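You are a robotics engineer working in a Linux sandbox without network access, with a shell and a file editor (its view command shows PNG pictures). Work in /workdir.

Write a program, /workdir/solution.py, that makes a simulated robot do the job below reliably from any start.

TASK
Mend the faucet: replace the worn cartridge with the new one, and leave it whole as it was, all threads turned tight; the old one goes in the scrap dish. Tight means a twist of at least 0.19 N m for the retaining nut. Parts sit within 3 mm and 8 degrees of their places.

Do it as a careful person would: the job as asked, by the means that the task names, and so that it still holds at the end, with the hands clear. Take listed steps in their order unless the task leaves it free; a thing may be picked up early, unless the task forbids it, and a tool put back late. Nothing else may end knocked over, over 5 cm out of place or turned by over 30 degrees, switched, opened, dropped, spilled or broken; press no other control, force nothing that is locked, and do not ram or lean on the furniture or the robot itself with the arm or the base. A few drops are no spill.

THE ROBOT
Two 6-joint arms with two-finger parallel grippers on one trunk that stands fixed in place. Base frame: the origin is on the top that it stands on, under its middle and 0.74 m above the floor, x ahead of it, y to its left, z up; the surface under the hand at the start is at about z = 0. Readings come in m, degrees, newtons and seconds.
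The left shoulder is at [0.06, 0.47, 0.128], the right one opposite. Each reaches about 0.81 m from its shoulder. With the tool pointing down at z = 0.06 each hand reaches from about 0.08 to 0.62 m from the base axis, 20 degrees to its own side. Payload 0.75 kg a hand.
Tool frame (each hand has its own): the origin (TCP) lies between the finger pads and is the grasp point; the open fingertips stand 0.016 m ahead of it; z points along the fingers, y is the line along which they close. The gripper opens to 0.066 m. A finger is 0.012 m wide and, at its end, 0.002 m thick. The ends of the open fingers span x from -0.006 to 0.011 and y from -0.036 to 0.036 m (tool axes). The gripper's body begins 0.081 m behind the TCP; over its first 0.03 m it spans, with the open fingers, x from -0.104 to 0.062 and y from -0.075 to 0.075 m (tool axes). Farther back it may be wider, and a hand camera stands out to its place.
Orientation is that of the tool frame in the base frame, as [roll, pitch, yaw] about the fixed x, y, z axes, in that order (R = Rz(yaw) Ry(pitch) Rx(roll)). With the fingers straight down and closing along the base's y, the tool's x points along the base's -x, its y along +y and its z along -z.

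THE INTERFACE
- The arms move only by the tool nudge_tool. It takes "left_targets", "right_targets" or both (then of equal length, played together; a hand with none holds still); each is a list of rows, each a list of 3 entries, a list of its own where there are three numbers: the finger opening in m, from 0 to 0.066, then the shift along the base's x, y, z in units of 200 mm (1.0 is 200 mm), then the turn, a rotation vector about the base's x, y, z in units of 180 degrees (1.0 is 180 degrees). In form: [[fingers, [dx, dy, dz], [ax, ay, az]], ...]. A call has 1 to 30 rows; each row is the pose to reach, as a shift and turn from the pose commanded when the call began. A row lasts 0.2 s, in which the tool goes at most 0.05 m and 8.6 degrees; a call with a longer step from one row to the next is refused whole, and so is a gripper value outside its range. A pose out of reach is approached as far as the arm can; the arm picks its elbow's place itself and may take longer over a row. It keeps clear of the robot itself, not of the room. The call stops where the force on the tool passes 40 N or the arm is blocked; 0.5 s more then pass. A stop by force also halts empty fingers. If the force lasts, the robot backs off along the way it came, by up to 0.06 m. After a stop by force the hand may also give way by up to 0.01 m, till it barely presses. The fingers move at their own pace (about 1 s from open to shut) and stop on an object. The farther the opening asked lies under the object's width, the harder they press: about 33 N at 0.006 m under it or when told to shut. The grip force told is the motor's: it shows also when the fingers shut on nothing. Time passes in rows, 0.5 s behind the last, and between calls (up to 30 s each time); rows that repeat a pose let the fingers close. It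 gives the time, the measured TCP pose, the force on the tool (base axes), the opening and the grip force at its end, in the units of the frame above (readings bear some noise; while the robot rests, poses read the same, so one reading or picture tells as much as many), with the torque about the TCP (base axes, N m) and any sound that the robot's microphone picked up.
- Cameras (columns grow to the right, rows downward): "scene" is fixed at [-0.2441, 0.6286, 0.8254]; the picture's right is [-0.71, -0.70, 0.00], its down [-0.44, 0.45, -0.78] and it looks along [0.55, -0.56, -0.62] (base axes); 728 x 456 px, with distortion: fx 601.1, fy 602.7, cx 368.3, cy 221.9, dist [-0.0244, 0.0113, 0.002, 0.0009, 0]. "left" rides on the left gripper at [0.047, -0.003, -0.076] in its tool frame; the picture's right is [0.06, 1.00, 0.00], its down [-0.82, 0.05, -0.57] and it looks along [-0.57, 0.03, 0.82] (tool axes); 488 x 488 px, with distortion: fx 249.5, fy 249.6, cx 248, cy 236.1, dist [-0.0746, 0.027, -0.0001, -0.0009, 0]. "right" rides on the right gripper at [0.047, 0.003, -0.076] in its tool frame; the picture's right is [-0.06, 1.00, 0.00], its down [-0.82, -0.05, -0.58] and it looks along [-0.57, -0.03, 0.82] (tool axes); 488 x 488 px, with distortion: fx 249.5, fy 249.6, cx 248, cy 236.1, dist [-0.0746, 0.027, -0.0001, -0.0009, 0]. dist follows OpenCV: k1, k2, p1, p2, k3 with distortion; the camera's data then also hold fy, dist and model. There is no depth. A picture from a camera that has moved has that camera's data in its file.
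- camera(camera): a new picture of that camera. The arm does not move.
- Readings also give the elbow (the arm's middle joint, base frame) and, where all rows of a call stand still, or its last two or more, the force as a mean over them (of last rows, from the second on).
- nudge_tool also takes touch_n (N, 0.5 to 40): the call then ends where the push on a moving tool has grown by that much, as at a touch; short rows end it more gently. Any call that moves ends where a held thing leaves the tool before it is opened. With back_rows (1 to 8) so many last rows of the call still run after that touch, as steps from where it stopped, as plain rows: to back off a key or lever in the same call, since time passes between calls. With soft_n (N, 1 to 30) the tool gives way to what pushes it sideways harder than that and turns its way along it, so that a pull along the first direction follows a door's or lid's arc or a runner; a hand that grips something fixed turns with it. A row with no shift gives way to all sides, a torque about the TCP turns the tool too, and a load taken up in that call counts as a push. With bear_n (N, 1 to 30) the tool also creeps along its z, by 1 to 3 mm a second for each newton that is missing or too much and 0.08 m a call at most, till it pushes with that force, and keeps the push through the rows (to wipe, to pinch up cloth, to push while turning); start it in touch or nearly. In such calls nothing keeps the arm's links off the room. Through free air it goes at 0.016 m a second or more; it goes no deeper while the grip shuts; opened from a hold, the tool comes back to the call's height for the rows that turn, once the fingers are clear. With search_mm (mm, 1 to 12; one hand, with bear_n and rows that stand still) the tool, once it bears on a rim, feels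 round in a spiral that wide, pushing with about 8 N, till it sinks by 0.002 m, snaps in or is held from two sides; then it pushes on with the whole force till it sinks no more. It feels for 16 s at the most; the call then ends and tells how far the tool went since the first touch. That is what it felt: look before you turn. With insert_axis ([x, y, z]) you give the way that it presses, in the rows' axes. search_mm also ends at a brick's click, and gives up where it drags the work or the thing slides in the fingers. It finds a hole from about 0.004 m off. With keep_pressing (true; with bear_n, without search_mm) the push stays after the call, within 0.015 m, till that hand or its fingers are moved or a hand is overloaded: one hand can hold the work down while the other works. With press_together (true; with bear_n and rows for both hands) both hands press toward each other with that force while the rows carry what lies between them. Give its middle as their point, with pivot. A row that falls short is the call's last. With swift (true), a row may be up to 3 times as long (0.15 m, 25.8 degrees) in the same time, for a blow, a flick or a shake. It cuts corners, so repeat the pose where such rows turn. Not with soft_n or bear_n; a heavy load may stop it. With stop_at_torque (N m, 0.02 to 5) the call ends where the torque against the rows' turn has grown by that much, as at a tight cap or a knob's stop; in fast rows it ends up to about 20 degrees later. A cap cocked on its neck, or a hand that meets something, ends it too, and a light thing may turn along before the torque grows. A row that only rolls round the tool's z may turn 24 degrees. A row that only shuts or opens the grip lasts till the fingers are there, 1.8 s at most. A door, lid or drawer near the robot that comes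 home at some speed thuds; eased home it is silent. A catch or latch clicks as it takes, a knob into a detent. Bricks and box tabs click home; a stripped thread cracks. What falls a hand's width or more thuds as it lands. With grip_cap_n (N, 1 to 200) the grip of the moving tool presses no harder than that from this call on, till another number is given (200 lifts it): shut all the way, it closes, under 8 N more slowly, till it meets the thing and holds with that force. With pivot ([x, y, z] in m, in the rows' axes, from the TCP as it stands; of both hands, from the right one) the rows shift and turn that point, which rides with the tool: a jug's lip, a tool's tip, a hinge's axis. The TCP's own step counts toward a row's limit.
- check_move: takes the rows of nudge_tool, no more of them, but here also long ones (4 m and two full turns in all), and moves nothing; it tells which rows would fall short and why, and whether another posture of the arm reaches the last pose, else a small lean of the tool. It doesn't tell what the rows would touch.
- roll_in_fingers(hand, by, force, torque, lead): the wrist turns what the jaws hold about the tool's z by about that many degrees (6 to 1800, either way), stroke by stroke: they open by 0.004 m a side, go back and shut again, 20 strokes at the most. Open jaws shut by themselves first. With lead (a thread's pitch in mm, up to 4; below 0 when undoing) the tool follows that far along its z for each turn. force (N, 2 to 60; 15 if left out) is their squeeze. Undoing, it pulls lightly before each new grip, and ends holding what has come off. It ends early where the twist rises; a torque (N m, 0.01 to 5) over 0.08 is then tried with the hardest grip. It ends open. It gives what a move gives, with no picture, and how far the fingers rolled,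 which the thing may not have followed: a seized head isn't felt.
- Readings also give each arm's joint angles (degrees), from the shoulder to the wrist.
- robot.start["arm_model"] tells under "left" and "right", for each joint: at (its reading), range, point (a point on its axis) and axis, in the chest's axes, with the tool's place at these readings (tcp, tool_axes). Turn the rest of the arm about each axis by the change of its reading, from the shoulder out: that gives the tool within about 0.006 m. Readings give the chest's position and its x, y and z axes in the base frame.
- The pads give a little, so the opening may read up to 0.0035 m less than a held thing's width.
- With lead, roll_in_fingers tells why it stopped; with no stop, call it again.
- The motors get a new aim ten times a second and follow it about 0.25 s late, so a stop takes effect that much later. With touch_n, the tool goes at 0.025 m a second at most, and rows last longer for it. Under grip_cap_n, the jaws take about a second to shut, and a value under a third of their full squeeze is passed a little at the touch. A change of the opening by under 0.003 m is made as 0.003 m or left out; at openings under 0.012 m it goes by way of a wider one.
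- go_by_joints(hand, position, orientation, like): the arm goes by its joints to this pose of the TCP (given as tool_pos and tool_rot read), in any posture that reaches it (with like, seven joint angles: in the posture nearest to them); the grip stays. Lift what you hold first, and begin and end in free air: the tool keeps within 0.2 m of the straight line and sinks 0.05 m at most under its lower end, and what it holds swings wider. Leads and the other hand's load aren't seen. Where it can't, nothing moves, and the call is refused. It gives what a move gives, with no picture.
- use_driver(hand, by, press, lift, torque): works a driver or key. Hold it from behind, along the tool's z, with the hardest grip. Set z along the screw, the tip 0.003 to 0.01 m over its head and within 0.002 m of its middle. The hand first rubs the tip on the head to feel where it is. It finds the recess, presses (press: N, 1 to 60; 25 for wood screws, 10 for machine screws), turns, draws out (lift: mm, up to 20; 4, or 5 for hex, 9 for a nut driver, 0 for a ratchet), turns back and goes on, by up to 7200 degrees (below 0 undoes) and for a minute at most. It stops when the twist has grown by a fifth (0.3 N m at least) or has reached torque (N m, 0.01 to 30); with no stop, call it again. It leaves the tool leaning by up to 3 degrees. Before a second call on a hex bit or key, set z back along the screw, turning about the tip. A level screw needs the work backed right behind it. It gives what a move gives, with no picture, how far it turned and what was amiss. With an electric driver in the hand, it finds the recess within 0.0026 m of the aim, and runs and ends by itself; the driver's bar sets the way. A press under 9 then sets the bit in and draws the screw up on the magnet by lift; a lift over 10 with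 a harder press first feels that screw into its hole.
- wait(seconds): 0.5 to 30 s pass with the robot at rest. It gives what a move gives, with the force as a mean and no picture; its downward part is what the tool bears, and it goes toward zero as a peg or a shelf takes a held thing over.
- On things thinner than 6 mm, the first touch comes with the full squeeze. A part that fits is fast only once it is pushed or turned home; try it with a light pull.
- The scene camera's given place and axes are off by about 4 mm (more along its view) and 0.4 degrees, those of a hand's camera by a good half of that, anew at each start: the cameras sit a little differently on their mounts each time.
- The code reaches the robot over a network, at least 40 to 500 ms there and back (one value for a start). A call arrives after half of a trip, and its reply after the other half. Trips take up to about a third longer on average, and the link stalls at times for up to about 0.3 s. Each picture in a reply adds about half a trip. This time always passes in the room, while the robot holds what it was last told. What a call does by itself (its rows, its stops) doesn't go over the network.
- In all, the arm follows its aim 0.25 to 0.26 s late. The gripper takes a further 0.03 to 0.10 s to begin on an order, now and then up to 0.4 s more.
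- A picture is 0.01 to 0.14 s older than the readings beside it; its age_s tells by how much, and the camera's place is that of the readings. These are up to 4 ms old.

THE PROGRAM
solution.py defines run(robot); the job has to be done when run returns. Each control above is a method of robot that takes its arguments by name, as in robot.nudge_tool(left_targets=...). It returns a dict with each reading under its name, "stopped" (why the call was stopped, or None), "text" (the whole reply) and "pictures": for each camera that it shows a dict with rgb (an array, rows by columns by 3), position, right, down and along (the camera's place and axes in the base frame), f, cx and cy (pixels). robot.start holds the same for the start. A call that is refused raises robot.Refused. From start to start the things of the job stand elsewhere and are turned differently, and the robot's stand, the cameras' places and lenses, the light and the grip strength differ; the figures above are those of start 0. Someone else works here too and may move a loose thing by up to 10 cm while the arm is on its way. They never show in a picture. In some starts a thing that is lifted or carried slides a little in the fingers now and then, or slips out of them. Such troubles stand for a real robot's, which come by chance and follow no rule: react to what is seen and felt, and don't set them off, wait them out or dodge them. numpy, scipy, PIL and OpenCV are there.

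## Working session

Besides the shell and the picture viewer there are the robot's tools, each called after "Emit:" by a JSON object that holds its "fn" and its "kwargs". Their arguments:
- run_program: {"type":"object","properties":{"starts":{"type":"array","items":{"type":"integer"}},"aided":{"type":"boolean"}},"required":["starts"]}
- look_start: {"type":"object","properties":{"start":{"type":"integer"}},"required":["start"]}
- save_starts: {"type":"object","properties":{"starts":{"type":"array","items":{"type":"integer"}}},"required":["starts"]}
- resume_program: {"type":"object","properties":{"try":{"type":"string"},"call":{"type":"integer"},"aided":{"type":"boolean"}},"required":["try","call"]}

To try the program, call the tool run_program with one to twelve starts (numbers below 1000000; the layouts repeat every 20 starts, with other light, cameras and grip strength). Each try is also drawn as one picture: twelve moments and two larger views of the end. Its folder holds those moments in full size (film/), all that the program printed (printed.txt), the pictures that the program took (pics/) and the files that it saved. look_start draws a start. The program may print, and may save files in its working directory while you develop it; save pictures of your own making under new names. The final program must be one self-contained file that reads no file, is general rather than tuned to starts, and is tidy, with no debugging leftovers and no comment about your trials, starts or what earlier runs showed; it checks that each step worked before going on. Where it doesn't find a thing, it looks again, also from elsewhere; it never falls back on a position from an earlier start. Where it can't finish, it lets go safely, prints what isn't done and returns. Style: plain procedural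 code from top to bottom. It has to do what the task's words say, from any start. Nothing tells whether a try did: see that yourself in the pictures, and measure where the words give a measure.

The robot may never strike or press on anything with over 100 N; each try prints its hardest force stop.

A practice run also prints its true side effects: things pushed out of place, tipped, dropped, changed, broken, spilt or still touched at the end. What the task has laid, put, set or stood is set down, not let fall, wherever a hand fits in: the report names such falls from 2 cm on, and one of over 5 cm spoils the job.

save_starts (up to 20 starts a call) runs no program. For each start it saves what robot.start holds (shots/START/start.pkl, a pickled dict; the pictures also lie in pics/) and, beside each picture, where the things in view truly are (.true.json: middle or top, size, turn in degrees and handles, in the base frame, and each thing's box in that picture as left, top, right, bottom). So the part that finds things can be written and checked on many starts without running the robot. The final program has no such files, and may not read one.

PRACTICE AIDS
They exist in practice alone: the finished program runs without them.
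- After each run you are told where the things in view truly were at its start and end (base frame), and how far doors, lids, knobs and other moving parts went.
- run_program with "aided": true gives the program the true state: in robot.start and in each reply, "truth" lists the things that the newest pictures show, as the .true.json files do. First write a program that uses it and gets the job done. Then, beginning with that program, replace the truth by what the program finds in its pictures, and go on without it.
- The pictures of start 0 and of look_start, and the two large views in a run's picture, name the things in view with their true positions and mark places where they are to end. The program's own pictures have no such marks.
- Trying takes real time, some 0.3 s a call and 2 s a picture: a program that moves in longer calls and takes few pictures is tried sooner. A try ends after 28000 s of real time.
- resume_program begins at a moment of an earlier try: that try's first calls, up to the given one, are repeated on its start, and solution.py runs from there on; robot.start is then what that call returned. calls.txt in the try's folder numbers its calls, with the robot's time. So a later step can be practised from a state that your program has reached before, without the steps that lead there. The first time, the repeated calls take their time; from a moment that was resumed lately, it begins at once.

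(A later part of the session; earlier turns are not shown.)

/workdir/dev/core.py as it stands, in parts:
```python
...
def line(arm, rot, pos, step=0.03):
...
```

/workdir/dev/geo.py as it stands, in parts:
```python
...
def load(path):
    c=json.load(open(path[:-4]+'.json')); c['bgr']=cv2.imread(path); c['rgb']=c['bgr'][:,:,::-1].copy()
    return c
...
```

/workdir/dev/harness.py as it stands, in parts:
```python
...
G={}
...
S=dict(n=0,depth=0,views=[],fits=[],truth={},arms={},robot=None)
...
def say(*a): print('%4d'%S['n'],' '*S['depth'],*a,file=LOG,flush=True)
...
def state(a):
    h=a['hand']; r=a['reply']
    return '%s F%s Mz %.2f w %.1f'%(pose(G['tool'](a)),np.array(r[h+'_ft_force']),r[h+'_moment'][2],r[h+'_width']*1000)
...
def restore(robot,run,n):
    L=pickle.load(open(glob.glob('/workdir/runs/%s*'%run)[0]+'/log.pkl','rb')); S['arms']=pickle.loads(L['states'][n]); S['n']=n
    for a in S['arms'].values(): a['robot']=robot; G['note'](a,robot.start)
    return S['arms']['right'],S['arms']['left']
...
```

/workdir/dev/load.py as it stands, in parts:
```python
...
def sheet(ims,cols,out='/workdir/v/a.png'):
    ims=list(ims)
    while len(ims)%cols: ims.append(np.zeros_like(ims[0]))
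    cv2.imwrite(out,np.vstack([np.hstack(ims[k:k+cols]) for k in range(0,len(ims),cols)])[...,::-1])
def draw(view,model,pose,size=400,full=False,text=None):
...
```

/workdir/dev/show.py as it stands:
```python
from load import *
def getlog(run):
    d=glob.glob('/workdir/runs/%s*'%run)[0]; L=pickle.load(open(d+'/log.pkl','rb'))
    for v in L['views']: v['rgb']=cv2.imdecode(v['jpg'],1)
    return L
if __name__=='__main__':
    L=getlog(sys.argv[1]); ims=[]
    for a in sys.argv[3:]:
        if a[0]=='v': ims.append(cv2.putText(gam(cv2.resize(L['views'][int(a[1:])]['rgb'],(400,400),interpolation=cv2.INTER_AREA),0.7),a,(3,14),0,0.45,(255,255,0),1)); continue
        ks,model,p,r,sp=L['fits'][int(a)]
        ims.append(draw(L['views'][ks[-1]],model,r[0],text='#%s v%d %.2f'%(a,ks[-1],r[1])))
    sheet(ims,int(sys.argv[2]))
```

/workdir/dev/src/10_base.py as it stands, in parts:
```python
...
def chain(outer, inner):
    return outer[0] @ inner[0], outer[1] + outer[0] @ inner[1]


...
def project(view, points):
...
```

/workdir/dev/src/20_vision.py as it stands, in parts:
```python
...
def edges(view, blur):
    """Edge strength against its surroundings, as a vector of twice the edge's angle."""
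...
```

```bash
cd /workdir; sed -n '/unscrew()/,/lift_clear/p' runs/029_start104/log.txt | grep -E "roll|settle" | cut -c1-170 | head -14; cd dev; python3 - <<'E'
from load import *
L=pickle.load(open('/workdir/runs/029_start104/log.pkl','rb'))
for n in list(range(283,310)):
    a=pickle.loads(L['states'][n])['right']
    print(n,'q',np.degrees(a['q']),'aim-q',np.degrees(a['aim']-a['q']),'sag',np.degrees(a['sag']),a['push'])
print(np.degrees(a['offset']))
E
```

```text
  74    roll(2.705) -> True [171.4  10.8 146.9] y102.5 t[ 0.5 -0.5] F[1.6 4.2 1.4] Mz 0.15 w 65.9
  79    settle([171.   11.2 148.9] y102.5 t[0. 0.]) ->  [171.4  10.5 146.9] y102.2 t[ 0.3 -0.4] F[-0.4 -2.7 -2.5] Mz 0.02 w 65.9
  81    roll(-0.4363) -> True [170.7   9.3 147.3] y-78.3 t[ 0.5 -0.7] F[0.2 3.1 2.2] Mz -0.17 w 49.8
  84    roll(2.705) -> True [171.5   8.8 146.9] y102.1 t[ 0.9 -0.9] F[ 0.5 -0.6 -0.9] Mz 0.10 w 65.9
  89    settle([170.6  10.3 149.6] y102.1 t[0. 0.]) ->  [170.7   9.8 149.6] y101.8 t[ 0.2 -0.5] F[-0.7 -1.1 -1.9] Mz 0.09 w 65.9
  91    roll(-0.4363) -> True [170.7  10.6 150.2] y-78.6 t[ 0.2 -0. ] F[-1.4 -1.1 -3.3] Mz -0.15 w 50.1
  94    roll(2.705) -> True [170.2  10.2 150.2] y102.0 t[ 0.1 -0.2] F[-1.  -1.1 -1.3] Mz 0.12 w 65.9
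  94    settle([170.8  10.4 150.4] y102.0 t[0. 0.]) ->  [170.2  10.2 150.2] y102.0 t[ 0.1 -0.2] F[-1.  -1.1 -1.3] Mz 0.12 w 65.9
  96    roll(-0.4363) -> True [170.6  10.4 150.8] y-78.3 t[0.2 0.1] F[-1.8 -2.7  0.5] Mz -0.19 w 50.1
  99    roll(2.705) -> True [170.3   9.6 149.8] y102.1 t[ 0.1 -0.2] F[-0.3 -2.4 -2.6] Mz 0.10 w 65.9
 104    settle([170.7  10.3 151.1] y102.1 t[0. 0.]) ->  [170.2  10.7 152.9] y102.0 t[0.1 0.1] F[1.9 8.9 1.2] Mz -0.12 w 65.9
 106    roll(-0.4363) -> True [170.7  10.5 153.6] y-78.2 t[0.2 0.5] F[ 2.7 10.3  3.9] Mz -0.17 w 50.1
 109    roll(2.705) -> True [170.7  10.5 153.3] y102.1 t[0.2 0.5] F[1.2 8.1 1.4] Mz 0.10 w 65.9
 109    settle([170.6  10.5 151.9] y102.1 t[0. 0.]) ->  [170.7  10.5 153.3] y102.1 t[0.2 0.5] F[1.2 8.1 1.4] Mz 0.10 w 65.9
283 q [ 19.57  11.27 106.14   2.11  59.66  83.64] aim-q [-0.1  -0.46  0.07 -0.12 -0.49  0.76] sag [ 0.08  0.04  0.02 -0.03 -0.32  0.42] 0.0
284 q [ 19.86  15.86 110.13   1.94  50.85  84.06] aim-q [ 0.3  -0.15 -0.21 -0.04 -0.17  0.48] sag [ 0.04  0.12 -0.07  0.   -0.21  0.33] 0.0
285 q [ 19.86  15.86 110.13   1.94  50.85  84.06] aim-q [ 0.3  -0.15 -0.21 -0.04 -0.17  0.48] sag [ 0.04  0.12 -0.07  0.   -0.21  0.33] 0.0
286 q [ 19.95  15.99 110.13   1.92  50.81  84.26] aim-q [ 0.2  -0.28 -0.21 -0.02 -0.13  0.27] sag [ 0.04  0.12 -0.07  0.   -0.21  0.33] 0.0
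287 q [ 19.95  15.99 110.13   1.92  50.81  84.26] aim-q [ 0.2  -0.28 -0.21 -0.02 -0.13  0.27] sag [ 0.04  0.12 -0.07  0.   -0.21  0.33] 0.0
288 q [ 19.93  13.17 108.34   1.9   55.73  84.28] aim-q [ 0.07 -1.51 -1.31  0.03  0.21  0.3 ] sag [ 0.04  0.01 -0.21  0.   -0.09  0.33] 0.0
289 q [19.93  4.88 83.59  1.86 89.31 84.43] aim-q [ 0.04 -0.67 -1.45  0.05  0.13  0.05] sag [ 0.04  0.01 -0.34  0.   -0.05  0.33] 0.0
290 q [ 73.69  36.03  34.36   2.15 105.55  55.06] aim-q [-0.1  -0.31 -1.56 -0.05 -0.03 -0.49] sag [-0.13  0.22 -0.47 -0.06 -0.09  0.11] 0.0
291 q [ 73.69  36.03  34.36   2.15 105.55  55.06] aim-q [-0.1  -0.31 -1.56 -0.05 -0.03 -0.49] sag [-0.13  0.22 -0.47 -0.06 -0.09  0.11] 0.0
292 q [ 77.25  29.66  46.82   1.87 100.67  58.29] aim-q [ 0.02 -1.83 -0.66 -0.01  0.08  0.26] sag [-0.19  0.09 -0.55 -0.    0.03  0.06] 0.0
293 q [76.91 27.69 60.36  2.11 89.03 57.98] aim-q [-0.29 -2.19 -0.07 -0.02 -0.16 -0.05] sag [-0.11 -0.13 -0.35 -0.05 -0.    0.13] 0.0
294 q [77.   27.77 60.21  2.08 89.32 58.08] aim-q [ 0.28 -2.49  0.28 -0.13 -0.46  0.03] sag [-0.05 -0.57  0.09 -0.05 -0.24  0.13] 0.0
295 q [77.01 27.04 60.97  2.3  88.94 58.09] aim-q [-0.06 -2.21 -0.03  0.   -0.35  0.12] sag [-0.05 -0.54  0.04 -0.06 -0.24  0.13] 0.0
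296 q [77.01 27.04 60.97  2.3  88.94 58.09] aim-q [-0.06 -2.21 -0.03  0.   -0.35  0.12] sag [-0.05 -0.54  0.04 -0.06 -0.24  0.13] 0.0
297 q [77.11 27.02 62.03  2.01 87.97 58.24] aim-q [ 0.26 -1.47  0.29 -0.16 -0.76  0.23] sag [-0.05 -0.54  0.04 -0.06 -0.24  0.13] 0.0
298 q [77.09 27.   63.71  2.01 86.31 58.17] aim-q [-0.02 -1.33  0.01 -0.09 -0.49 -0.15] sag [-0.05 -0.54  0.04 -0.06 -0.24  0.13] 0.0
299 q [77.1  27.01 65.16  2.01 84.85 58.23] aim-q [ 0.02 -1.21 -0.12 -0.09 -0.38 -0.01] sag [-0.05 -0.54  0.04 -0.06 -0.24  0.13] 0.0
300 q [77.06 26.96 66.15  2.09 83.6  58.13] aim-q [ 0.03 -1.09  0.16 -0.17 -0.47 -0.08] sag [-0.05 -0.54  0.04 -0.06 -0.24  0.13] 0.0
301 q [77.09 26.61 67.19  1.94 82.58 58.24] aim-q [ 0.14 -0.63  0.32 -0.08 -0.76  0.08] sag [-0.05 -0.54  0.04 -0.06 -0.24  0.13] 0.0
302 q [ 77.33  25.62  67.8    1.9   83.9  -19.6 ] aim-q [0. 0. 0. 0. 0. 0.] sag [-0.05 -0.54  0.04 -0.06 -0.24  0.13] 0.0
303 q [ 78.51  26.68  62.93   2.04  90.74 155.08] aim-q [-1.23 -2.23  4.84 -0.2  -7.08  0.14] sag [-0.05 -0.54  0.04 -0.06 -0.24  0.13] 5
304 q [ 78.53  28.09  56.86   1.81  96.39 155.27] aim-q [-0.07 -3.15  5.66  0.17 -5.88 -0.07] sag [-0.05 -0.54  0.04 -0.06 -0.24  0.13] 0.0
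305 q [ 78.59  28.26  56.55   1.67  96.13 155.31] aim-q [-0.13 -3.32  5.97  0.31 -5.63 -0.11] sag [-0.05 -0.54  0.04 -0.06 -0.24  0.13] 0.0
306 q [ 78.88  27.83  55.12   1.92  95.77 -24.67] aim-q [-0.34 -1.32  1.02 -0.31  0.12 -0.68] sag [-0.05 -0.54  0.04 -0.06 -0.24  0.13] 0.0
307 q [ 77.89  23.88  69.22   2.29  81.84 -25.48] aim-q [-0.29 -1.12  0.8  -0.36 -0.05 -0.29] sag [-0.03 -0.09  0.35 -0.2  -0.12  0.07] 0.0
308 q [ 77.25  23.25  70.16   1.89  81.44 -25.47] aim-q [ 0.35 -0.49 -0.14  0.04  0.35 -0.29] sag [-0.03 -0.09  0.35 -0.2  -0.12  0.07] 0.0
309 q [ 77.25  23.25  70.16   1.89  81.44 -25.47] aim-q [ 0.35 -0.49 -0.14  0.04  0.35 -0.29] sag [-0.03 -0.09  0.35 -0.2  -0.12  0.07] 0.0
[ 0.   -0.26 -0.06 -1.97  3.25  0.19]
```

```bash
cd /workdir; cat > solution.py <<'E'
import sys; sys.path.insert(0,'/workdir/dev')
import harness as H
from harness import G,say,S
import numpy as np
def job(robot):
    arm,left=H.restore(robot,'029_start104',301)
    def tr():
        T=S['truth']; say('   ',[(k[:8],T[k]['centre'],T[k]['yaw'],T[k]['tilt']) for k in ('retaining nut','faucet body') if k in T],np.degrees(arm['aim']-arm['q']))
    G['look'](arm); tr()
    q0=G['joints'](arm)
    for a in range(51,-26,-7):
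        G['play'](arm,[np.r_[q0[:5],np.radians(a)]],free=False,push=5); say(a,H.state(arm)); tr()
        if a%3==0: G['look'](arm)
def run(robot): H.run(robot,job)
E
```

```text
(no output)
```

Emit:
{"fn": "resume_program", "kwargs": {"try": "029_start104", "call": 301, "aided": true}}

```text
start 104: the program ran to its end; ended at 637 s after 16 calls; force stops 0; side effects: mixer nut is still touched; picture: runs/030_start104/film.png
truly, at the start (base frame, m): faucet body middle [0.224, 0.029, 0.065], turned -162.0 degrees; new cartridge middle [0.252, 0.204, 0.042], turned -69.0 degrees; chrome shroud middle [0.177, 0.014, 0.143], turned -162.0 degrees; faucet handle middle [0.204, 0.023, 0.189], turned -162.0 degrees; worn cartridge middle [0.177, 0.014, 0.147], turned -162.0 degrees; scrap dish top [0.282, -0.329, 0.004], turned -91.0 degrees; scrap dish middle [0.282, -0.329, 0.014], turned -91.0 degrees; faucet leaflet middle [0.515, -0.004, 0.133], turned -88.0 degrees
truly, at the end (base frame, m): faucet body middle [0.219, 0.044, 0.074], turned -163.0 degrees; new cartridge middle [0.167, 0.045, 0.155], turned -162.0 degrees; chrome shroud middle [0.106, -0.158, 0.017], turned -156.0 degrees; retaining nut middle [0.167, 0.043, 0.152], turned 26.0 degrees; faucet handle middle [0.219, -0.13, 0.019], turned -113.0 degrees; worn cartridge middle [0.285, -0.329, 0.046], turned -147.0 degrees; scrap dish top [0.282, -0.329, 0.004], turned -91.0 degrees; faucet leaflet middle [0.515, -0.004, 0.133], turned -88.0 degrees; scrap dish middle [0.282, -0.329, 0.014], turned -91.0 degrees
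calls 317 real 19 s
```

```bash
cd /workdir; grep -v -E "  [TFH] " runs/030_start104/log.txt | cut -c1-200; cd dev; python3 show.py 030_start104 3 v0 v1 v2 v3 v4
```

```text
 302      [('retainin', [0.176, 0.01, 0.144], 25.0, 0), ('faucet b', [0.224, 0.026, 0.065], -161.0, 0)] [ 0.1 -0.6  0.3 -0.1 -0.8  0.1]
 303  51 [168.1   5.6 152.5] y-155.4 t[-0.1  0.7] F[ 0.2 11.6  4.9] Mz -0.69 w 50.3
 303      [('retainin', [0.176, 0.01, 0.144], 28.0, 0), ('faucet b', [0.224, 0.026, 0.065], -161.0, 0)] [-0.1 -1.  -0.3 -0.4 -0.2 -1.5]
 305  44 [165.8   3.2 152.5] y-147.9 t[-0.2 -0.1] F[ -3.8 -10.   -0.2] Mz -0.51 w 49.3
 305      [('retainin', [0.176, 0.01, 0.144], 28.0, 0), ('faucet b', [0.224, 0.026, 0.065], -161.0, 0)] [-0.3 -0.5 -0.8 -0.4 -0.9 -1.3]
 306  37 [163.7   0.9 152.4] y-140.3 t[-0.6 -0.7] F[ -5.3 -13.3   3.4] Mz -0.31 w 48.4
 306      [('retainin', [0.176, 0.01, 0.144], 28.0, 0), ('faucet b', [0.224, 0.026, 0.065], -161.0, 0)] [-0.7 -0.5 -0.9 -0.7 -1.7 -0.8]
 307  30 [162.2  -0.  152.4] y-133.2 t[-0.7 -1. ] F[ -6.4 -12.    4. ] Mz -0.52 w 46.8
 307      [('retainin', [0.176, 0.012, 0.145], 27.0, 0), ('faucet b', [0.223, 0.028, 0.065], -161.0, 0)] [-0.8 -0.5 -0.9 -0.7 -2.1 -0.8]
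 309  23 [161.1  -0.7 153.1] y-126.9 t[-0.9 -1.2] F[ -7.1 -13.2   7.7] Mz -0.82 w 45.5
 309      [('retainin', [0.176, 0.014, 0.145], 27.0, 1), ('faucet b', [0.223, 0.029, 0.065], -161.0, 1)] [-0.9 -0.4 -0.9 -0.8 -2.3 -1.6]
 310  16 [159.9   0.4 153.9] y-119.1 t[-0.8 -0.9] F[ -7.  -11.3   7.5] Mz -0.41 w 42.8
 310      [('retainin', [0.174, 0.019, 0.146], 26.0, 1), ('faucet b', [0.223, 0.033, 0.066], -162.0, 1)] [-1.1 -0.3 -0.8 -0.8 -2.1 -0.9]
 311  9 [159.6   0.4 155.1] y-112.3 t[-0.6 -0.7] F[ -7.2 -13.6   8.2] Mz -0.57 w 41.2
 311      [('retainin', [0.174, 0.023, 0.147], 26.0, 3), ('faucet b', [0.222, 0.034, 0.067], -162.0, 3)] [-1.2 -0.1 -0.9 -0.6 -2.  -1.3]
 313  2 [158.1   2.  155.8] y-104.4 t[-0.5 -0.2] F[ -8.  -16.9   3.6] Mz -0.17 w 33.5
 313      [('retainin', [0.171, 0.031, 0.149], 26.0, 6), ('faucet b', [0.221, 0.038, 0.07], -162.0, 6)] [-1.4 -0.  -0.9 -0.6 -1.6 -0.5]
 314      STOP stopped in row 1 (right hand): the held thing left the tool; the commanded pose is now the measured one
 314  -5 [158.5   2.2 155.9] y-96.8 t[-0.3 -0.3] F[1.2 0.5 3.1] Mz 0.04 w 0.0
 314      [('retainin', [0.168, 0.042, 0.152], 26.0, 10), ('faucet b', [0.22, 0.044, 0.073], -163.0, 10)] [0. 0. 0. 0. 0. 0.]
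 315  -12 [160.4   5.4 156.4] y-90.5 t[-0.5  0.9] F[-3.  -6.4  1.7] Mz -0.04 w 0.0
 315      [('retainin', [0.167, 0.044, 0.152], 26.0, 11), ('faucet b', [0.219, 0.045, 0.074], -163.0, 11)] [-1.1  0.  -0.9 -0.8 -0.6 -0.4]
 317  -19 [164.2   5.2 158. ] y-84.0 t[-0.4  1.1] F[ -6.2 -18.9  -5.2] Mz -0.07 w 0.0
 317      [('retainin', [0.167, 0.044, 0.152], 26.0, 11), ('faucet b', [0.219, 0.044, 0.074], -163.0, 11)] [-0.7  0.  -0.6 -0.8 -0.7 -0.4]
 317  END
```

View /workdir/v/a.png

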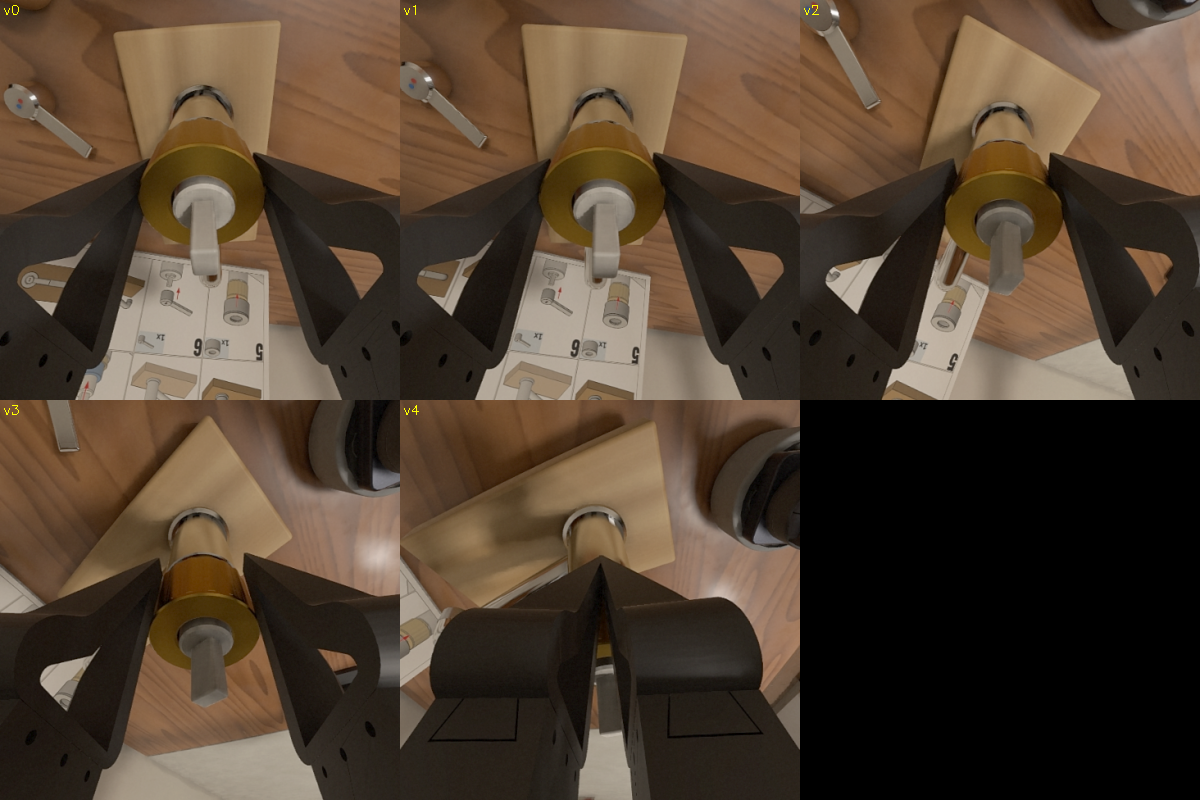

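```bash
cd /workdir/dev; python3 - <<'E'
from load import *
L=pickle.load(open('/workdir/runs/029_start111/log.pkl','rb'))
for n in [304,305,306,309,312,314,317,320,322,325,327,330,332,335,336,337,338]:
    a=pickle.loads(L['states'][n])['right']
    print(n,'q',np.degrees(a['q']),'aim-q',np.degrees(a['aim']-a['q']),'sag',np.degrees(a['sag']),a['push'])
print(np.degrees(a['offset']))
E
grep -E "pick\(nut|check|mount|fit#5[0-5]| H " ../runs/029_start111/log.txt | awk '$1>270 && $1<305' | cut -c1-170; sed -n '336,339p' ../runs/029_start111/calls.txt
```

```text
304 q [  63.06    8.34   91.41   -0.68   81.28 -150.08] aim-q [  0.65   1.02   1.99  -0.79  -2.52 147.89] sag [  0.82   0.38   2.24  -0.87  -2.46 147.7 ] 0.0
305 q [ 63.98   7.97  92.03  -2.41  79.75 -29.15] aim-q [ -0.1    0.35   1.52   0.86  -0.93 147.29] sag [  0.82   0.38   2.24  -0.87  -2.46 147.7 ] 5
306 q [ 63.77   8.53  91.7   -2.55  80.91 149.72] aim-q [  1.03  -0.59   2.48  -0.74  -3.63 148.42] sag [  0.82   0.38   2.24  -0.87  -2.46 147.7 ] 5
309 q [ 64.7    8.54  91.68  -4.17  81.92 -28.46] aim-q [ -0.14  -0.47   1.67   1.04  -2.25 146.04] sag [  0.82   0.38   2.24  -0.87  -2.46 147.7 ] 0.0
312 q [ 63.7    9.46  93.2   -2.04  79.02 -29.75] aim-q [ -0.64   1.01   0.34   1.25  -1.98 146.05] sag [ -0.09   1.28   1.35   0.68  -2.08 146.51] 0.0
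314 q [ 62.9   10.63  91.84  -0.59  80.05 148.79] aim-q [  0.5   -0.13   2.49  -0.73  -3.02 148.16] sag [ -0.09   1.28   1.35   0.68  -2.08 146.51] 5
317 q [ 62.28  11.89  90.44   0.61  81.87 -29.8 ] aim-q [ -0.1   -0.44   1.6    1.04  -2.39 146.19] sag [ -0.09   1.28   1.35   0.68  -2.08 146.51] 0.0
320 q [ 63.37  10.14  92.85  -1.64  78.92 -28.55] aim-q [ -0.18   0.21   1.     1.07  -1.99 146.54] sag [ -0.16   1.1    1.44   0.95  -2.06 146.49] 0.0
322 q [ 62.49  10.84  91.91  -0.05  80.58 148.3 ] aim-q [  0.71   0.     2.27  -0.56  -3.66 148.63] sag [ -0.16   1.1    1.44   0.95  -2.06 146.49] 5
325 q [ 61.8   11.77  90.91   1.59  81.68 -29.44] aim-q [ -0.15  -0.26   1.29   1.07  -2.01 145.81] sag [ -0.16   1.1    1.44   0.95  -2.06 146.49] 0.0
327 q [ 61.05  12.49  89.79   2.88  83.32 148.99] aim-q [  0.54   0.     2.46  -0.41  -3.62 147.94] sag [ -0.16   1.1    1.44   0.95  -2.06 146.49] 5
330 q [ 60.3   13.41  88.83   4.46  84.79 -29.78] aim-q [ -0.07  -0.33   1.4    0.96  -2.17 146.14] sag [ -0.16   1.1    1.44   0.95  -2.06 146.49] 0.0
332 q [ 59.75  14.1   87.67   5.35  86.18 149.19] aim-q [  0.32   0.02   2.46  -0.03  -3.49 147.73] sag [ -0.16   1.1    1.44   0.95  -2.06 146.49] 5
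335 q [ 59.16  14.96  86.78   6.85  87.61 -29.49] aim-q [ -0.18  -0.36   1.35   1.01  -2.05 145.86] sag [ -0.16   1.1    1.44   0.95  -2.06 146.49] 0.0
336 q [ 59.09  14.9   86.86   6.59  87.4  -29.77] aim-q [ -0.1   -0.29   1.27   1.27  -1.84 146.13] sag [ -0.16   1.1    1.44   0.95  -2.06 146.49] 0.0
337 q [58.98 15.42 85.92  6.89 88.79 49.63] aim-q [0. 0. 0. 0. 0. 0.] sag [ -0.16   1.1    1.44   0.95  -2.06 146.49] 0.0
338 q [ 60.36  16.33  83.86   7.48  87.98 168.53] aim-q [0. 0. 0. 0. 0. 0.] sag [ -0.16   1.1    1.44   0.95  -2.06 146.49] 0.0
[ 0.   -0.56  0.11  1.23 -1.58  4.84]
 274  leave_mounted() right
 275       H pressure ring below TCP 15.6 tilt 1 z 0.145 w 37.5 
 278  pick(nut) right
 282     fit#50 v[51] 80 1.39 [ 221.1 -260.4    2.7] y-23.2 t[0. 0.] d [ 0.7 -0.5  0. ] 0.0
 285     fit#51 v[51, 52] 80 1.38 [ 221.1 -260.5    2.2] y-23.2 t[0. 0.] d [-0.  -0.1 -0.5] 0.0
 287     fit#52 v[53] 80 1.25 [ 220.  -260.1    1.7] y-23.2 t[0. 0.] d [-1.1  0.4 -0.5] 0.0
 288       H retaining nut below TCP 25.0 tilt 1 z 0.037 w 50.2 
 288  mount() right
 292     fit#53 v[54] 48 0.97 [ 239.5 -111.8    1.1] y-49.3 t[0. 0.] d [0.6 0.2 0. ] -0.0
 292     fit#54 v[54] 136 1.32 [ 239.3 -112.6    1.1] y-49.3 t[0. 0.] d [ 0.5 -0.6  0. ] -0.0
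 292     fit#55 v[54] 80 1.12 [ 203.5 -128.7  213.8] y-48.3 t[ 0.4 -0.8] d [-1.5 -0.6 -1.1] -0.0
336 611.9 s nudge_tool
337 616.7 s nudge_tool
338 620.6 s nudge_tool
339 621.6 s nudge_tool
```

```bash
cd /workdir/dev; python3 - <<'E'
from load import *
L=pickle.load(open('/workdir/runs/029_start111/log.pkl','rb'))
last=0
for n in range(305):
    a=pickle.loads(L['states'][n])['right']
    if abs(np.degrees(a['sag'])).max()>1.5 and n<305 and last<14 or 277<n<293:
        last+=1; print(n,'q',np.degrees(a['q']),'aim',np.degrees(a['aim']),'sag',np.degrees(a['sag']))
E
awk '$1>276 && $1<293' ../runs/029_start111/log.txt | grep -v fit# | cut -c1-190
```

```text
278 q [ 63.09   8.67  79.3   -0.5   94.19 -72.17] aim [ 62.98   7.88  78.81  -0.55  93.88 -71.9 ] sag [-0.09 -0.28  0.29  0.14 -0.24 -0.02]
279 q [ 55.23 -10.25 100.27  -0.78  91.67  95.89] aim [ 55.12 -11.43 100.47  -0.97  91.63  96.42] sag [ 0.02 -0.23  0.25  0.04 -0.11  0.09]
280 q [ 52.57 -17.68 108.32  -1.39  90.95 160.71] aim [ 52.32 -18.47 108.46  -1.27  90.91 161.27] sag [ 0.03 -0.1   0.21  0.11 -0.04  0.17]
281 q [ 52.73  -8.39 131.5   -1.11  59.05 161.47] aim [ 52.71  -8.66 131.6   -1.01  59.08 161.31] sag [-0.02 -0.2   0.16  0.07  0.04 -0.06]
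282 q [ 52.73  -8.39 131.5   -1.11  59.05 161.47] aim [ 52.71  -8.66 131.6   -1.01  59.08 161.31] sag [-0.02 -0.2   0.16  0.07  0.04 -0.06]
283 q [ 51.96  -8.47 131.54  -0.69  59.13 172.57] aim [ 52.16  -9.65 130.62  -1.3   59.46 281.03] sag [ 0.19 -0.27  0.04 -0.34  0.16 43.23]
284 q [ 52.15  -4.37 134.16  -0.51  52.54 172.62] aim [ 52.97  -2.29 135.71  -1.72  48.51 324.33] sag [  0.32   0.64   0.64  -0.88  -1.47 118.98]
285 q [ 52.15  -4.37 134.16  -0.51  52.54 172.62] aim [ 52.97  -2.29 135.71  -1.72  48.51 324.33] sag [  0.32   0.64   0.64  -0.88  -1.47 118.98]
286 q [ 52.09  -4.33 134.38  -0.38  52.28 172.58] aim [ 52.97  -2.29 135.71  -1.72  48.51 324.33] sag [  0.32   0.64   0.64  -0.88  -1.47 118.98]
287 q [ 52.09  -4.33 134.38  -0.38  52.28 172.58] aim [ 52.97  -2.29 135.71  -1.72  48.51 324.33] sag [  0.32   0.64   0.64  -0.88  -1.47 118.98]
288 q [ 51.46  -8.74 130.32  -0.3   61.64 143.7 ] aim [ 52.41  -8.48 131.3   -1.39  57.66 291.96] sag [  0.56   0.84   1.14  -0.97  -2.52 139.28]
289 q [ 51.28 -14.93 101.21  -0.69  97.87 135.64] aim [ 52.01 -15.8  103.48  -1.36  94.3  283.8 ] sag [  0.56   0.28   1.95  -0.82  -2.99 145.29]
290 q [ 61.33  -5.19  90.69  -2.5   96.17 -28.68] aim [ 61.29  -5.35  92.37  -1.38  93.46 117.68] sag [  0.2    0.16   2.2   -0.02  -2.83 145.83]
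291 q [  66.18    2.43   82.68    0.12   96.18 -147.57] aim [67.14  2.16 84.38 -0.6  93.55 -0.57] sag [  0.38   0.11   2.36  -0.45  -2.78 146.41]
292 q [  66.18    2.43   82.68    0.12   96.18 -147.57] aim [67.14  2.16 84.38 -0.6  93.55 -0.57] sag [  0.38   0.11   2.36  -0.45  -2.78 146.41]
 277   lift_clear(faucet) -> True [ 239.  -111.8  230. ] y-49.6 t[-0.7  0.3] F[-4.2 -8.6 -5.1] Mz 0.10 w 60.5
 278  pick(nut) right
 281   travel([ 220.5 -259.9   73.7] y66.8 t[0. 0.]) -> True [ 219.6 -259.6   72. ] y66.3 t[-0.2 -0.1] F[0.3 0.8 3.7] Mz 0.05 w 66.0
 285   settle([ 221.1 -260.5   25.2] y-53.2 t[0. 0.]) ->  [ 220.7 -260.    42.2] y54.2 t[-0.6  0.1] F[ 3.7 -0.8  3.3] Mz 1.05 w 66.0
 286       T retaining nut [0.216, -0.262, 0.017] 150.0 0 [0.0, 0.033]
 286   fingers(0) -> 0.0502 [ 220.2 -260.5   41.1] y54.1 t[-0.7  0.1] F[4.  1.6 7.2] Mz 0.94 w 50.2
 288       H retaining nut below TCP 25.0 tilt 1 z 0.037 w 50.2 
 288   lift_clear(table) -> True [ 221.5 -262.7   79. ] y82.4 t[-1.4 -0.5] F[-0.7  0.2 -8.2] Mz -0.11 w 50.2
 288  mount() right
 291   travel([ 203.6 -131.2  253.1] y27.9 t[-0.6  0.4]) -> True [ 205.3 -129.2  254.3] y29.0 t[-1.   1.2] F[-3.  -9.7 -7.5] Mz -0.13 w 50.2
```

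```bash
cd /workdir; for r in 028_start109 028_start110 029_start112 029_start114; do sed -n '/tighten()/,/leave_mounted/p' runs/$r/log.txt | grep -E "roll|STOP|  T |HEARD" | cut -c1-150 | (head -2; echo ...; tail -9); echo; done; grep -h ENTRY runs/029_*/log.txt | cut -c1-200
```

```text
 327   roll(-0.4363) -> True [ 163.6 -120.4  152.9] y-82.1 t[ 0.1 -0. ] F[ 0.4 -2.7  6.7] Mz -0.29 w 49.8
 328   roll(2.705) -> True [ 161.7 -113.7  152.2] y99.7 t[0.2 1.3] F[ 0.8  8.7 -3.3] Mz 0.19 w 49.6
...

 306   roll(-0.4363) -> True [ 242.3 -109.2  153.4] y-91.1 t[0.5 0.6] F[-1.8 -3.3 -0.6] Mz 0.19 w 49.7
 307   roll(2.705) -> True [ 242.5 -106.6  152.9] y88.9 t[1. 1.] F[ 1.3  2.3 -3. ] Mz 0.13 w 49.7
...

 310   roll(-0.4363) -> True [303.8 -95.1 160.8] y-97.6 t[-0.3  0.1] F[-0.9 -1.   1.2] Mz 0.17 w 50.2
 311   roll(2.705) -> True [304.2 -93.  160.3] y82.2 t[-0.2  0.5] F[ 2.9  6.1 -0.2] Mz 0.14 w 50.2
...

 294   roll(-0.4363) -> True [ 250.7 -124.4  150.9] y-93.5 t[0.4 0.7] F[1.8 3.9 0.3] Mz 0.16 w 49.5
 295   roll(2.705) -> True [ 250.7 -124.   149.9] y86.7 t[0.5 0.7] F[ 0.9  0.4 -0.8] Mz 0.13 w 49.5
...

 247     ENTRY cartridge v43 true off [2.2 2.1] est [1.1 0.1] inhand [-0.2  0.  80.6] dyaw 0.0 tilt 1 z 135.0 est 135.3
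 271     ENTRY ring v49 true off [0.3 1.4] est [0.3 0.2] inhand [-2.4  0.6 18.4] dyaw 2.0 tilt 1 z 167.0 est 168.5
 296     ENTRY nut v55 true off [0.6 0.5] est [ 0.5 -0.3] inhand [-1.5  0.5 22. ] dyaw -175.0 tilt 1 z 155.0 est 157.7
 240     ENTRY cartridge v43 true off [ 1.1 -0.2] est [0.2 0.1] inhand [ 1.1  1.1 79.4] dyaw 1.0 tilt 1 z 133.0 est 132.8
 269     ENTRY ring v49 true off [2.  1.8] est [0.3 0.1] inhand [-0.5  0.5 22.6] dyaw -14.0 tilt 1 z 174.0 est 169.9
 299     ENTRY nut v55 true off [0.9 0.1] est [-0.2 -0.6] inhand [-1.2 -0.2 40.5] dyaw 174.0 tilt 1 z 158.0 est 158.2
 237     ENTRY cartridge v43 true off [-1.2  0.4] est [-0.1  0.5] inhand [-0.4  1.7 77. ] dyaw 0.0 tilt 1 z 129.0 est 133.0
 278     ENTRY ring v53 true off [ 0.4 -0. ] est [-0.1 -0.4] inhand [-0.4  2.  19.4] dyaw 128.0 tilt 1 z 168.0 est 169.1
 304     ENTRY nut v59 true off [1.  1.1] est [0.3 0. ] inhand [-2.4  1.5 24.1] dyaw -178.0 tilt 1 z 156.0 est 156.8
 388     ENTRY shroud v67 true off [0.2 0.4] est [-0.2 -0. ] inhand [-0.2  1.9 22.3] dyaw -6.0 tilt 0 z 159.0 est 160.0
 422     ENTRY handle v73 true off [0.2 0.2] est [0.2 0.4] inhand [-2.3  1.8 20.3] dyaw 1.0 tilt 2 z 190.0 est 193.3
 235     ENTRY cartridge v43 true off [0.7 0.1] est [0.7 0.1] inhand [ 0.7 -0.5 80.9] dyaw 0.0 tilt 1 z 133.0 est 132.0
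 262     ENTRY ring v49 true off [ 1.  -0.8] est [-0.4 -0.3] inhand [ 0.3 -0.3 17.7] dyaw 0.0 tilt 1 z 169.0 est 169.4
 288     ENTRY nut v55 true off [0.7 0.1] est [0.3 0.1] inhand [-0.6 -0.7 22.2] dyaw 170.0 tilt 0 z 156.0 est 156.8
 354     ENTRY shroud v61 true off [2.6 0.7] est [-0.1  0.3] inhand [-0.4 -1.2 23. ] dyaw 0.0 tilt 0 z 161.0 est 161.3
 386     ENTRY handle v67 true off [ 0.8 -0.4] est [ 0.  -0.5] inhand [ 0.3 -0.8 19. ] dyaw 0.0 tilt 1 z 192.0 est 194.5
```

```bash
cd /workdir; for r in 028_start109 028_start110 029_start112 029_start114; do sed -n '/tighten()/,/leave_mounted/p' runs/$r/log.txt | grep -E "roll\(|STOP|  T |HEARD" | cut -c1-130 | tail -n 8; echo; done;  cd dev; python3 - <<'E'
from show import *
ims=[]
for run,vs in [('029_start114',[43,49,55,61,67]),('029_start112',[43,53,59,67,73])]:
    L=getlog(run)
    for k in vs:
        v=L['views'][k]; n=v['held']; p=chain(v['tool'],v['inhand'])
        ims.append(draw(v,EDGES[n],p,size=330,text='%s v%d'%(n,k)))
sheet(ims,5)
E
```

```text
 347   roll(-0.4363) -> True [ 161.9 -117.   149.1] y-81.4 t[0.  0.5] F[0.4 2.4 0.5] Mz -0.08 w 65.7
 349   roll(2.705) -> True [ 162.3 -118.3  148.4] y99.3 t[0.2 0.1] F[0.4 0.8 5.8] Mz 0.18 w 49.6
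 352   roll(-0.4363) -> True [ 161.8 -118.2  148.6] y-81.1 t[0.1 0.4] F[-1.   2.2 -0.3] Mz -0.07 w 65.7
 354       STOP stopped in row 26 (right hand): the torque grew by the amount asked; the commanded pose is now the measured one
 354   roll(2.705) -> False [ 162.4 -117.4  147.3] y99.9 t[0.2 0.4] F[-0.6 -1.5  0. ] Mz -0.20 w 49.6
 355   roll(2.756) -> True [ 162.4 -117.4  147.4] y97.3 t[0.2 0.4] F[ 0.2 -1.5 -0.4] Mz 0.48 w 49.6
 356   roll(2.802) -> True [ 162.4 -117.4  147.3] y94.6 t[0.2 0.4] F[ 1.  -1.5 -0.7] Mz 0.48 w 49.6
 357   roll(2.849) -> True [ 162.2 -116.8  147.5] y92.4 t[0.4 0.5] F[ 2.   1.4 -0.7] Mz 0.72 w 49.6

 335   roll(-0.4363) -> True [ 242.7 -107.3  150.2] y-91.6 t[-0.  0.] F[-0.6  0.7 -0.6] Mz -0.10 w 65.8
 337       STOP stopped in row 26 (right hand): the torque grew by the amount asked; the commanded pose is now the measured one
 337   roll(2.705) -> False [ 242.8 -108.1  149.7] y96.9 t[-0.  -0.2] F[-2.4 -2.2  0.2] Mz -0.40 w 49.7
 338   roll(2.623) -> True [ 242.8 -108.1  149.7] y95.0 t[-0.  -0.2] F[ 2.8  3.  -3.1] Mz 0.41 w 49.7
 339   roll(2.656) -> True [ 242.8 -108.1  149.7] y92.8 t[ 0.1 -0.2] F[4.7 7.7 0. ] Mz 0.47 w 49.7
 340   roll(2.696) -> True [ 242.8 -108.2  149.8] y90.5 t[ 0.1 -0.2] F[5.8 7.9 0.2] Mz 0.44 w 49.7
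 341   roll(2.736) -> True [ 242.7 -108.2  149.8] y88.2 t[ 0.1 -0.3] F[5.3 7.9 0.3] Mz 0.48 w 49.7
 342   roll(2.776) -> True [ 242.6 -107.7  149.7] y86.5 t[ 0.4 -0.2] F[ 3.3  3.5 -0.4] Mz 0.65 w 49.7

 344   roll(-0.4363) -> True [304.5 -93.4 157.3] y-98.7 t[-0.6  0. ] F[-2.4 -1.3 -1.7] Mz -0.14 w 66.1
 348       STOP stopped in row 19 (right hand): the torque grew by the amount asked; the commanded pose is now the measured one
 348   roll(2.705) -> False [303.6 -93.2 154.8] y134.9 t[-0.5 -0.1] F[-3.8 -4.2 -0.9] Mz -0.45 w 49.8
 349   roll(1.849) -> True [303.7 -93.1 154.8] y132.5 t[-0.6 -0.1] F[ 1.4 -1.5 -1.8] Mz 0.53 w 49.8
 350   roll(1.89) -> True [303.7 -93.2 154.8] y130.1 t[-0.5 -0.1] F[ 0.5 -1.5 -2. ] Mz 0.50 w 49.8
 351   roll(1.932) -> True [303.8 -93.2 154.8] y127.7 t[-0.5 -0.1] F[ 0.2 -1.8 -2.2] Mz 0.51 w 49.8
 352   roll(1.974) -> True [303.8 -93.3 154.8] y125.5 t[-0.5 -0.2] F[-0.7 -1.7 -1.9] Mz 0.55 w 49.8
 353   roll(2.013) -> True [303.7 -93.1 154.9] y123.7 t[-0.4 -0.2] F[ 0.9 -0.3 -1.5] Mz 0.66 w 49.8

 316   roll(-0.4363) -> True [ 249.8 -125.3  147.5] y-94.1 t[-0.2 -0.6] F[-1.2 -1.6 -1.2] Mz -0.08 w 65.7
 320   roll(2.705) -> True [ 250.6 -123.8  147.2] y86.4 t[-0.1 -0.3] F[-2.  -4.7 -0.4] Mz 0.18 w 49.5
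 323   roll(-0.4363) -> True [ 252.  -121.8  148.4] y-94.3 t[0.3 0.2] F[ 0.5 -1.6 -0.8] Mz -0.09 w 65.7
 327       STOP stopped in row 23 (right hand): the torque grew by the amount asked; the commanded pose is now the measured one
 327   roll(2.705) -> False [ 250.8 -124.2  146.3] y107.7 t[-0.2 -0.3] F[-0.7  1.3  0.7] Mz -0.47 w 49.5
 328   roll(2.398) -> True [ 250.8 -124.2  146.4] y105.6 t[-0.1 -0.4] F[ 0.7 -2.  -4.3] Mz 0.45 w 49.5
 329   roll(2.435) -> True [ 250.8 -124.2  146.4] y103.4 t[-0.1 -0.4] F[-0.7 -2.9 -6.7] Mz 0.45 w 49.5
 330   roll(2.474) -> True [ 250.6 -124.1  146.4] y101.8 t[ 0.1 -0.5] F[ 0.9 -2.6 -7.2] Mz 0.80 w 49.5
```

View /workdir/v/a.png

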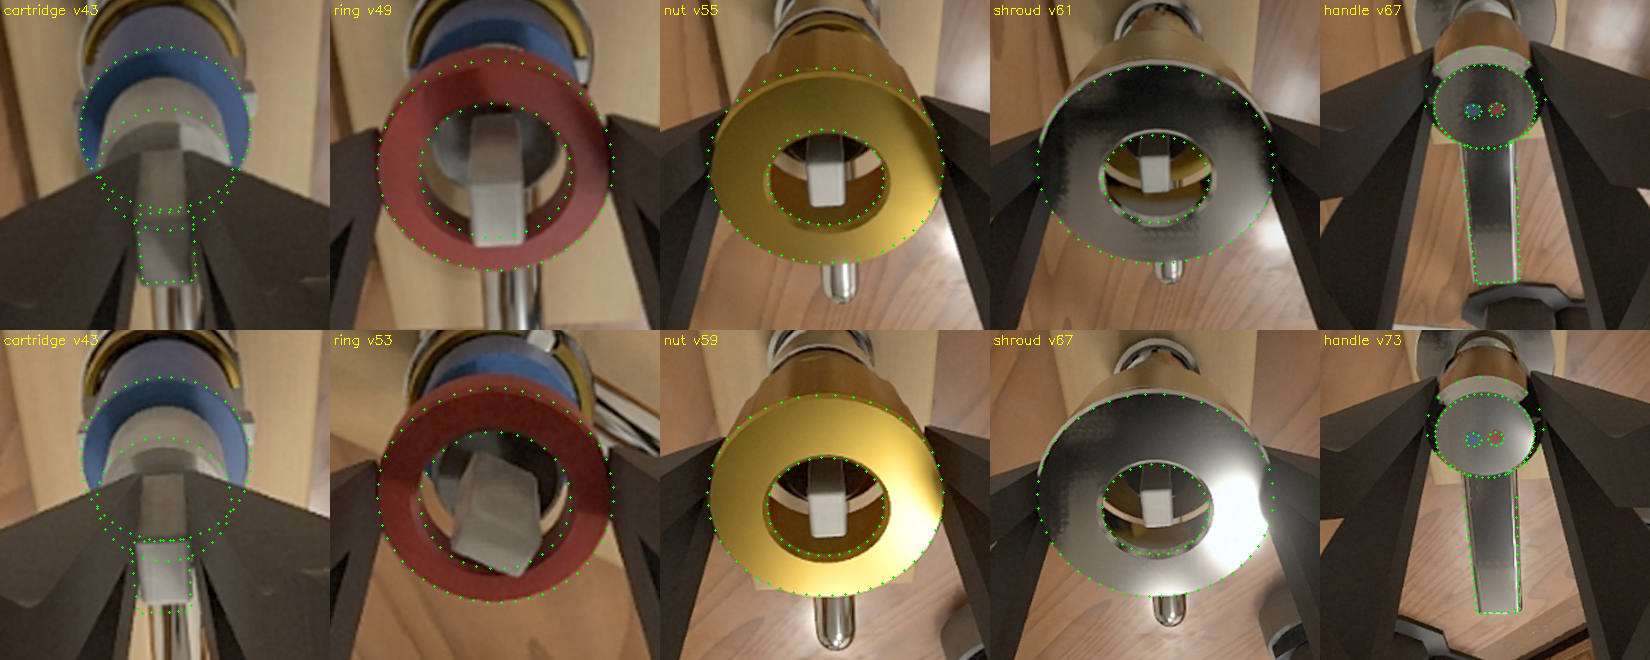

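```bash
cd /workdir/dev; cat > prof.py <<'E'
from show import *
import glob
runs=[d.split('/')[-1] for d in sorted(glob.glob('/workdir/runs/02[589]_*')+glob.glob('/workdir/runs/026_start[1256]')) if glob.glob(d+'/log.pkl')]
R=np.arange(0.004,0.034,0.0002); maps={}
names=['cartridge','ring','nut','shroud','handle']
Z={n:np.arange(-0.004,{'cartridge':0.09,'ring':0.02}.get(n,0.042),0.0002) for n in names}
for run in runs:
    L=getlog(run)
    for ks,model,p,r,sp in L['fits']:
        if len(ks)!=2 or r[1]<0.6: continue
        n=[n for n in names if model.shape==EDGES[n].shape and np.allclose(model,EDGES[n])]
        if not n: continue
        n=n[0]
        for k in ks:
            v=L['views'][k]; c=v['pos']-r[0][1]; a0=np.arctan2(c[1],c[0])
            for side,angs in enumerate([np.radians(np.arange(-50,51,10)),np.radians(np.arange(130,231,10))]):
                a=a0+angs; rr,zz,aa=np.meshgrid(R,Z[n],a)
                P=np.stack([rr*np.cos(aa),rr*np.sin(aa),zz],-1)+r[0][1]; T=np.stack([-np.sin(aa),np.cos(aa),0*aa],-1)
                px=project(v,P); d=project(v,P+0.0005*T)-px; sh=px.shape
                e=cv2.remap(edges(v,0.7),px.reshape(sh[0],-1,2).astype(np.float32),None,cv2.INTER_LINEAR).reshape(sh)
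                s=((e[...,0]*(d[...,0]**2-d[...,1]**2)+e[...,1]*2*d[...,0]*d[...,1])/(d**2).sum(-1)).mean(-1)
                maps.setdefault((n,side),[]).append(s)
    del L
pickle.dump({k:np.mean(m,0) for k,m in maps.items()},open('prof.pkl','wb'))
print({k:len(m) for k,m in maps.items()})
E
time python3 prof.py; cat > prof2.py <<'E'
from load import *
M=pickle.load(open('prof.pkl','rb')); ims=[]
for n in ['cartridge','ring','nut','shroud','handle']:
    a,b=M[n,0],M[n,1]; im=np.clip(np.dstack([a,b,b])*170,0,255).astype(np.uint8)[::-1]
    im=cv2.resize(im,None,fx=2,fy=2); H=im.shape[0]
    for r in range(5,34,5): x=int((r-4)*10+1); cv2.line(im,(x,0),(x,H),(70,70,0)); cv2.putText(im,str(r),(x-8,H-3),0,0.4,(255,255,0))
    for z in range(0,90,5): y=int(H-(z+4)*10-1); cv2.line(im,(0,y),(300,y),(70,70,0)); cv2.putText(im,str(z),(0,y),0,0.4,(255,255,0))
    ims.append(im)
pad=lambda im,h:np.pad(im,((h-im.shape[0],0),(0,6),(0,0)),constant_values=60)
h=ims[0].shape[0]
sheet([pad(ims[0],h),np.vstack([pad(ims[1],h//2),pad(ims[2],h-h//2)]),np.vstack([pad(ims[3],h//2),pad(ims[4],h-h//2)])],3)
E
python3 prof2.py
```

```text
{('cartridge', 0): 56, ('cartridge', 1): 56, ('ring', 0): 26, ('ring', 1): 26, ('nut', 0): 26, ('nut', 1): 26, ('shroud', 0): 22, ('shroud', 1): 22, ('handle', 0): 20, ('handle', 1): 20}
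real	0m39.376s
user	0m37.359s
sys	0m1.615s
```

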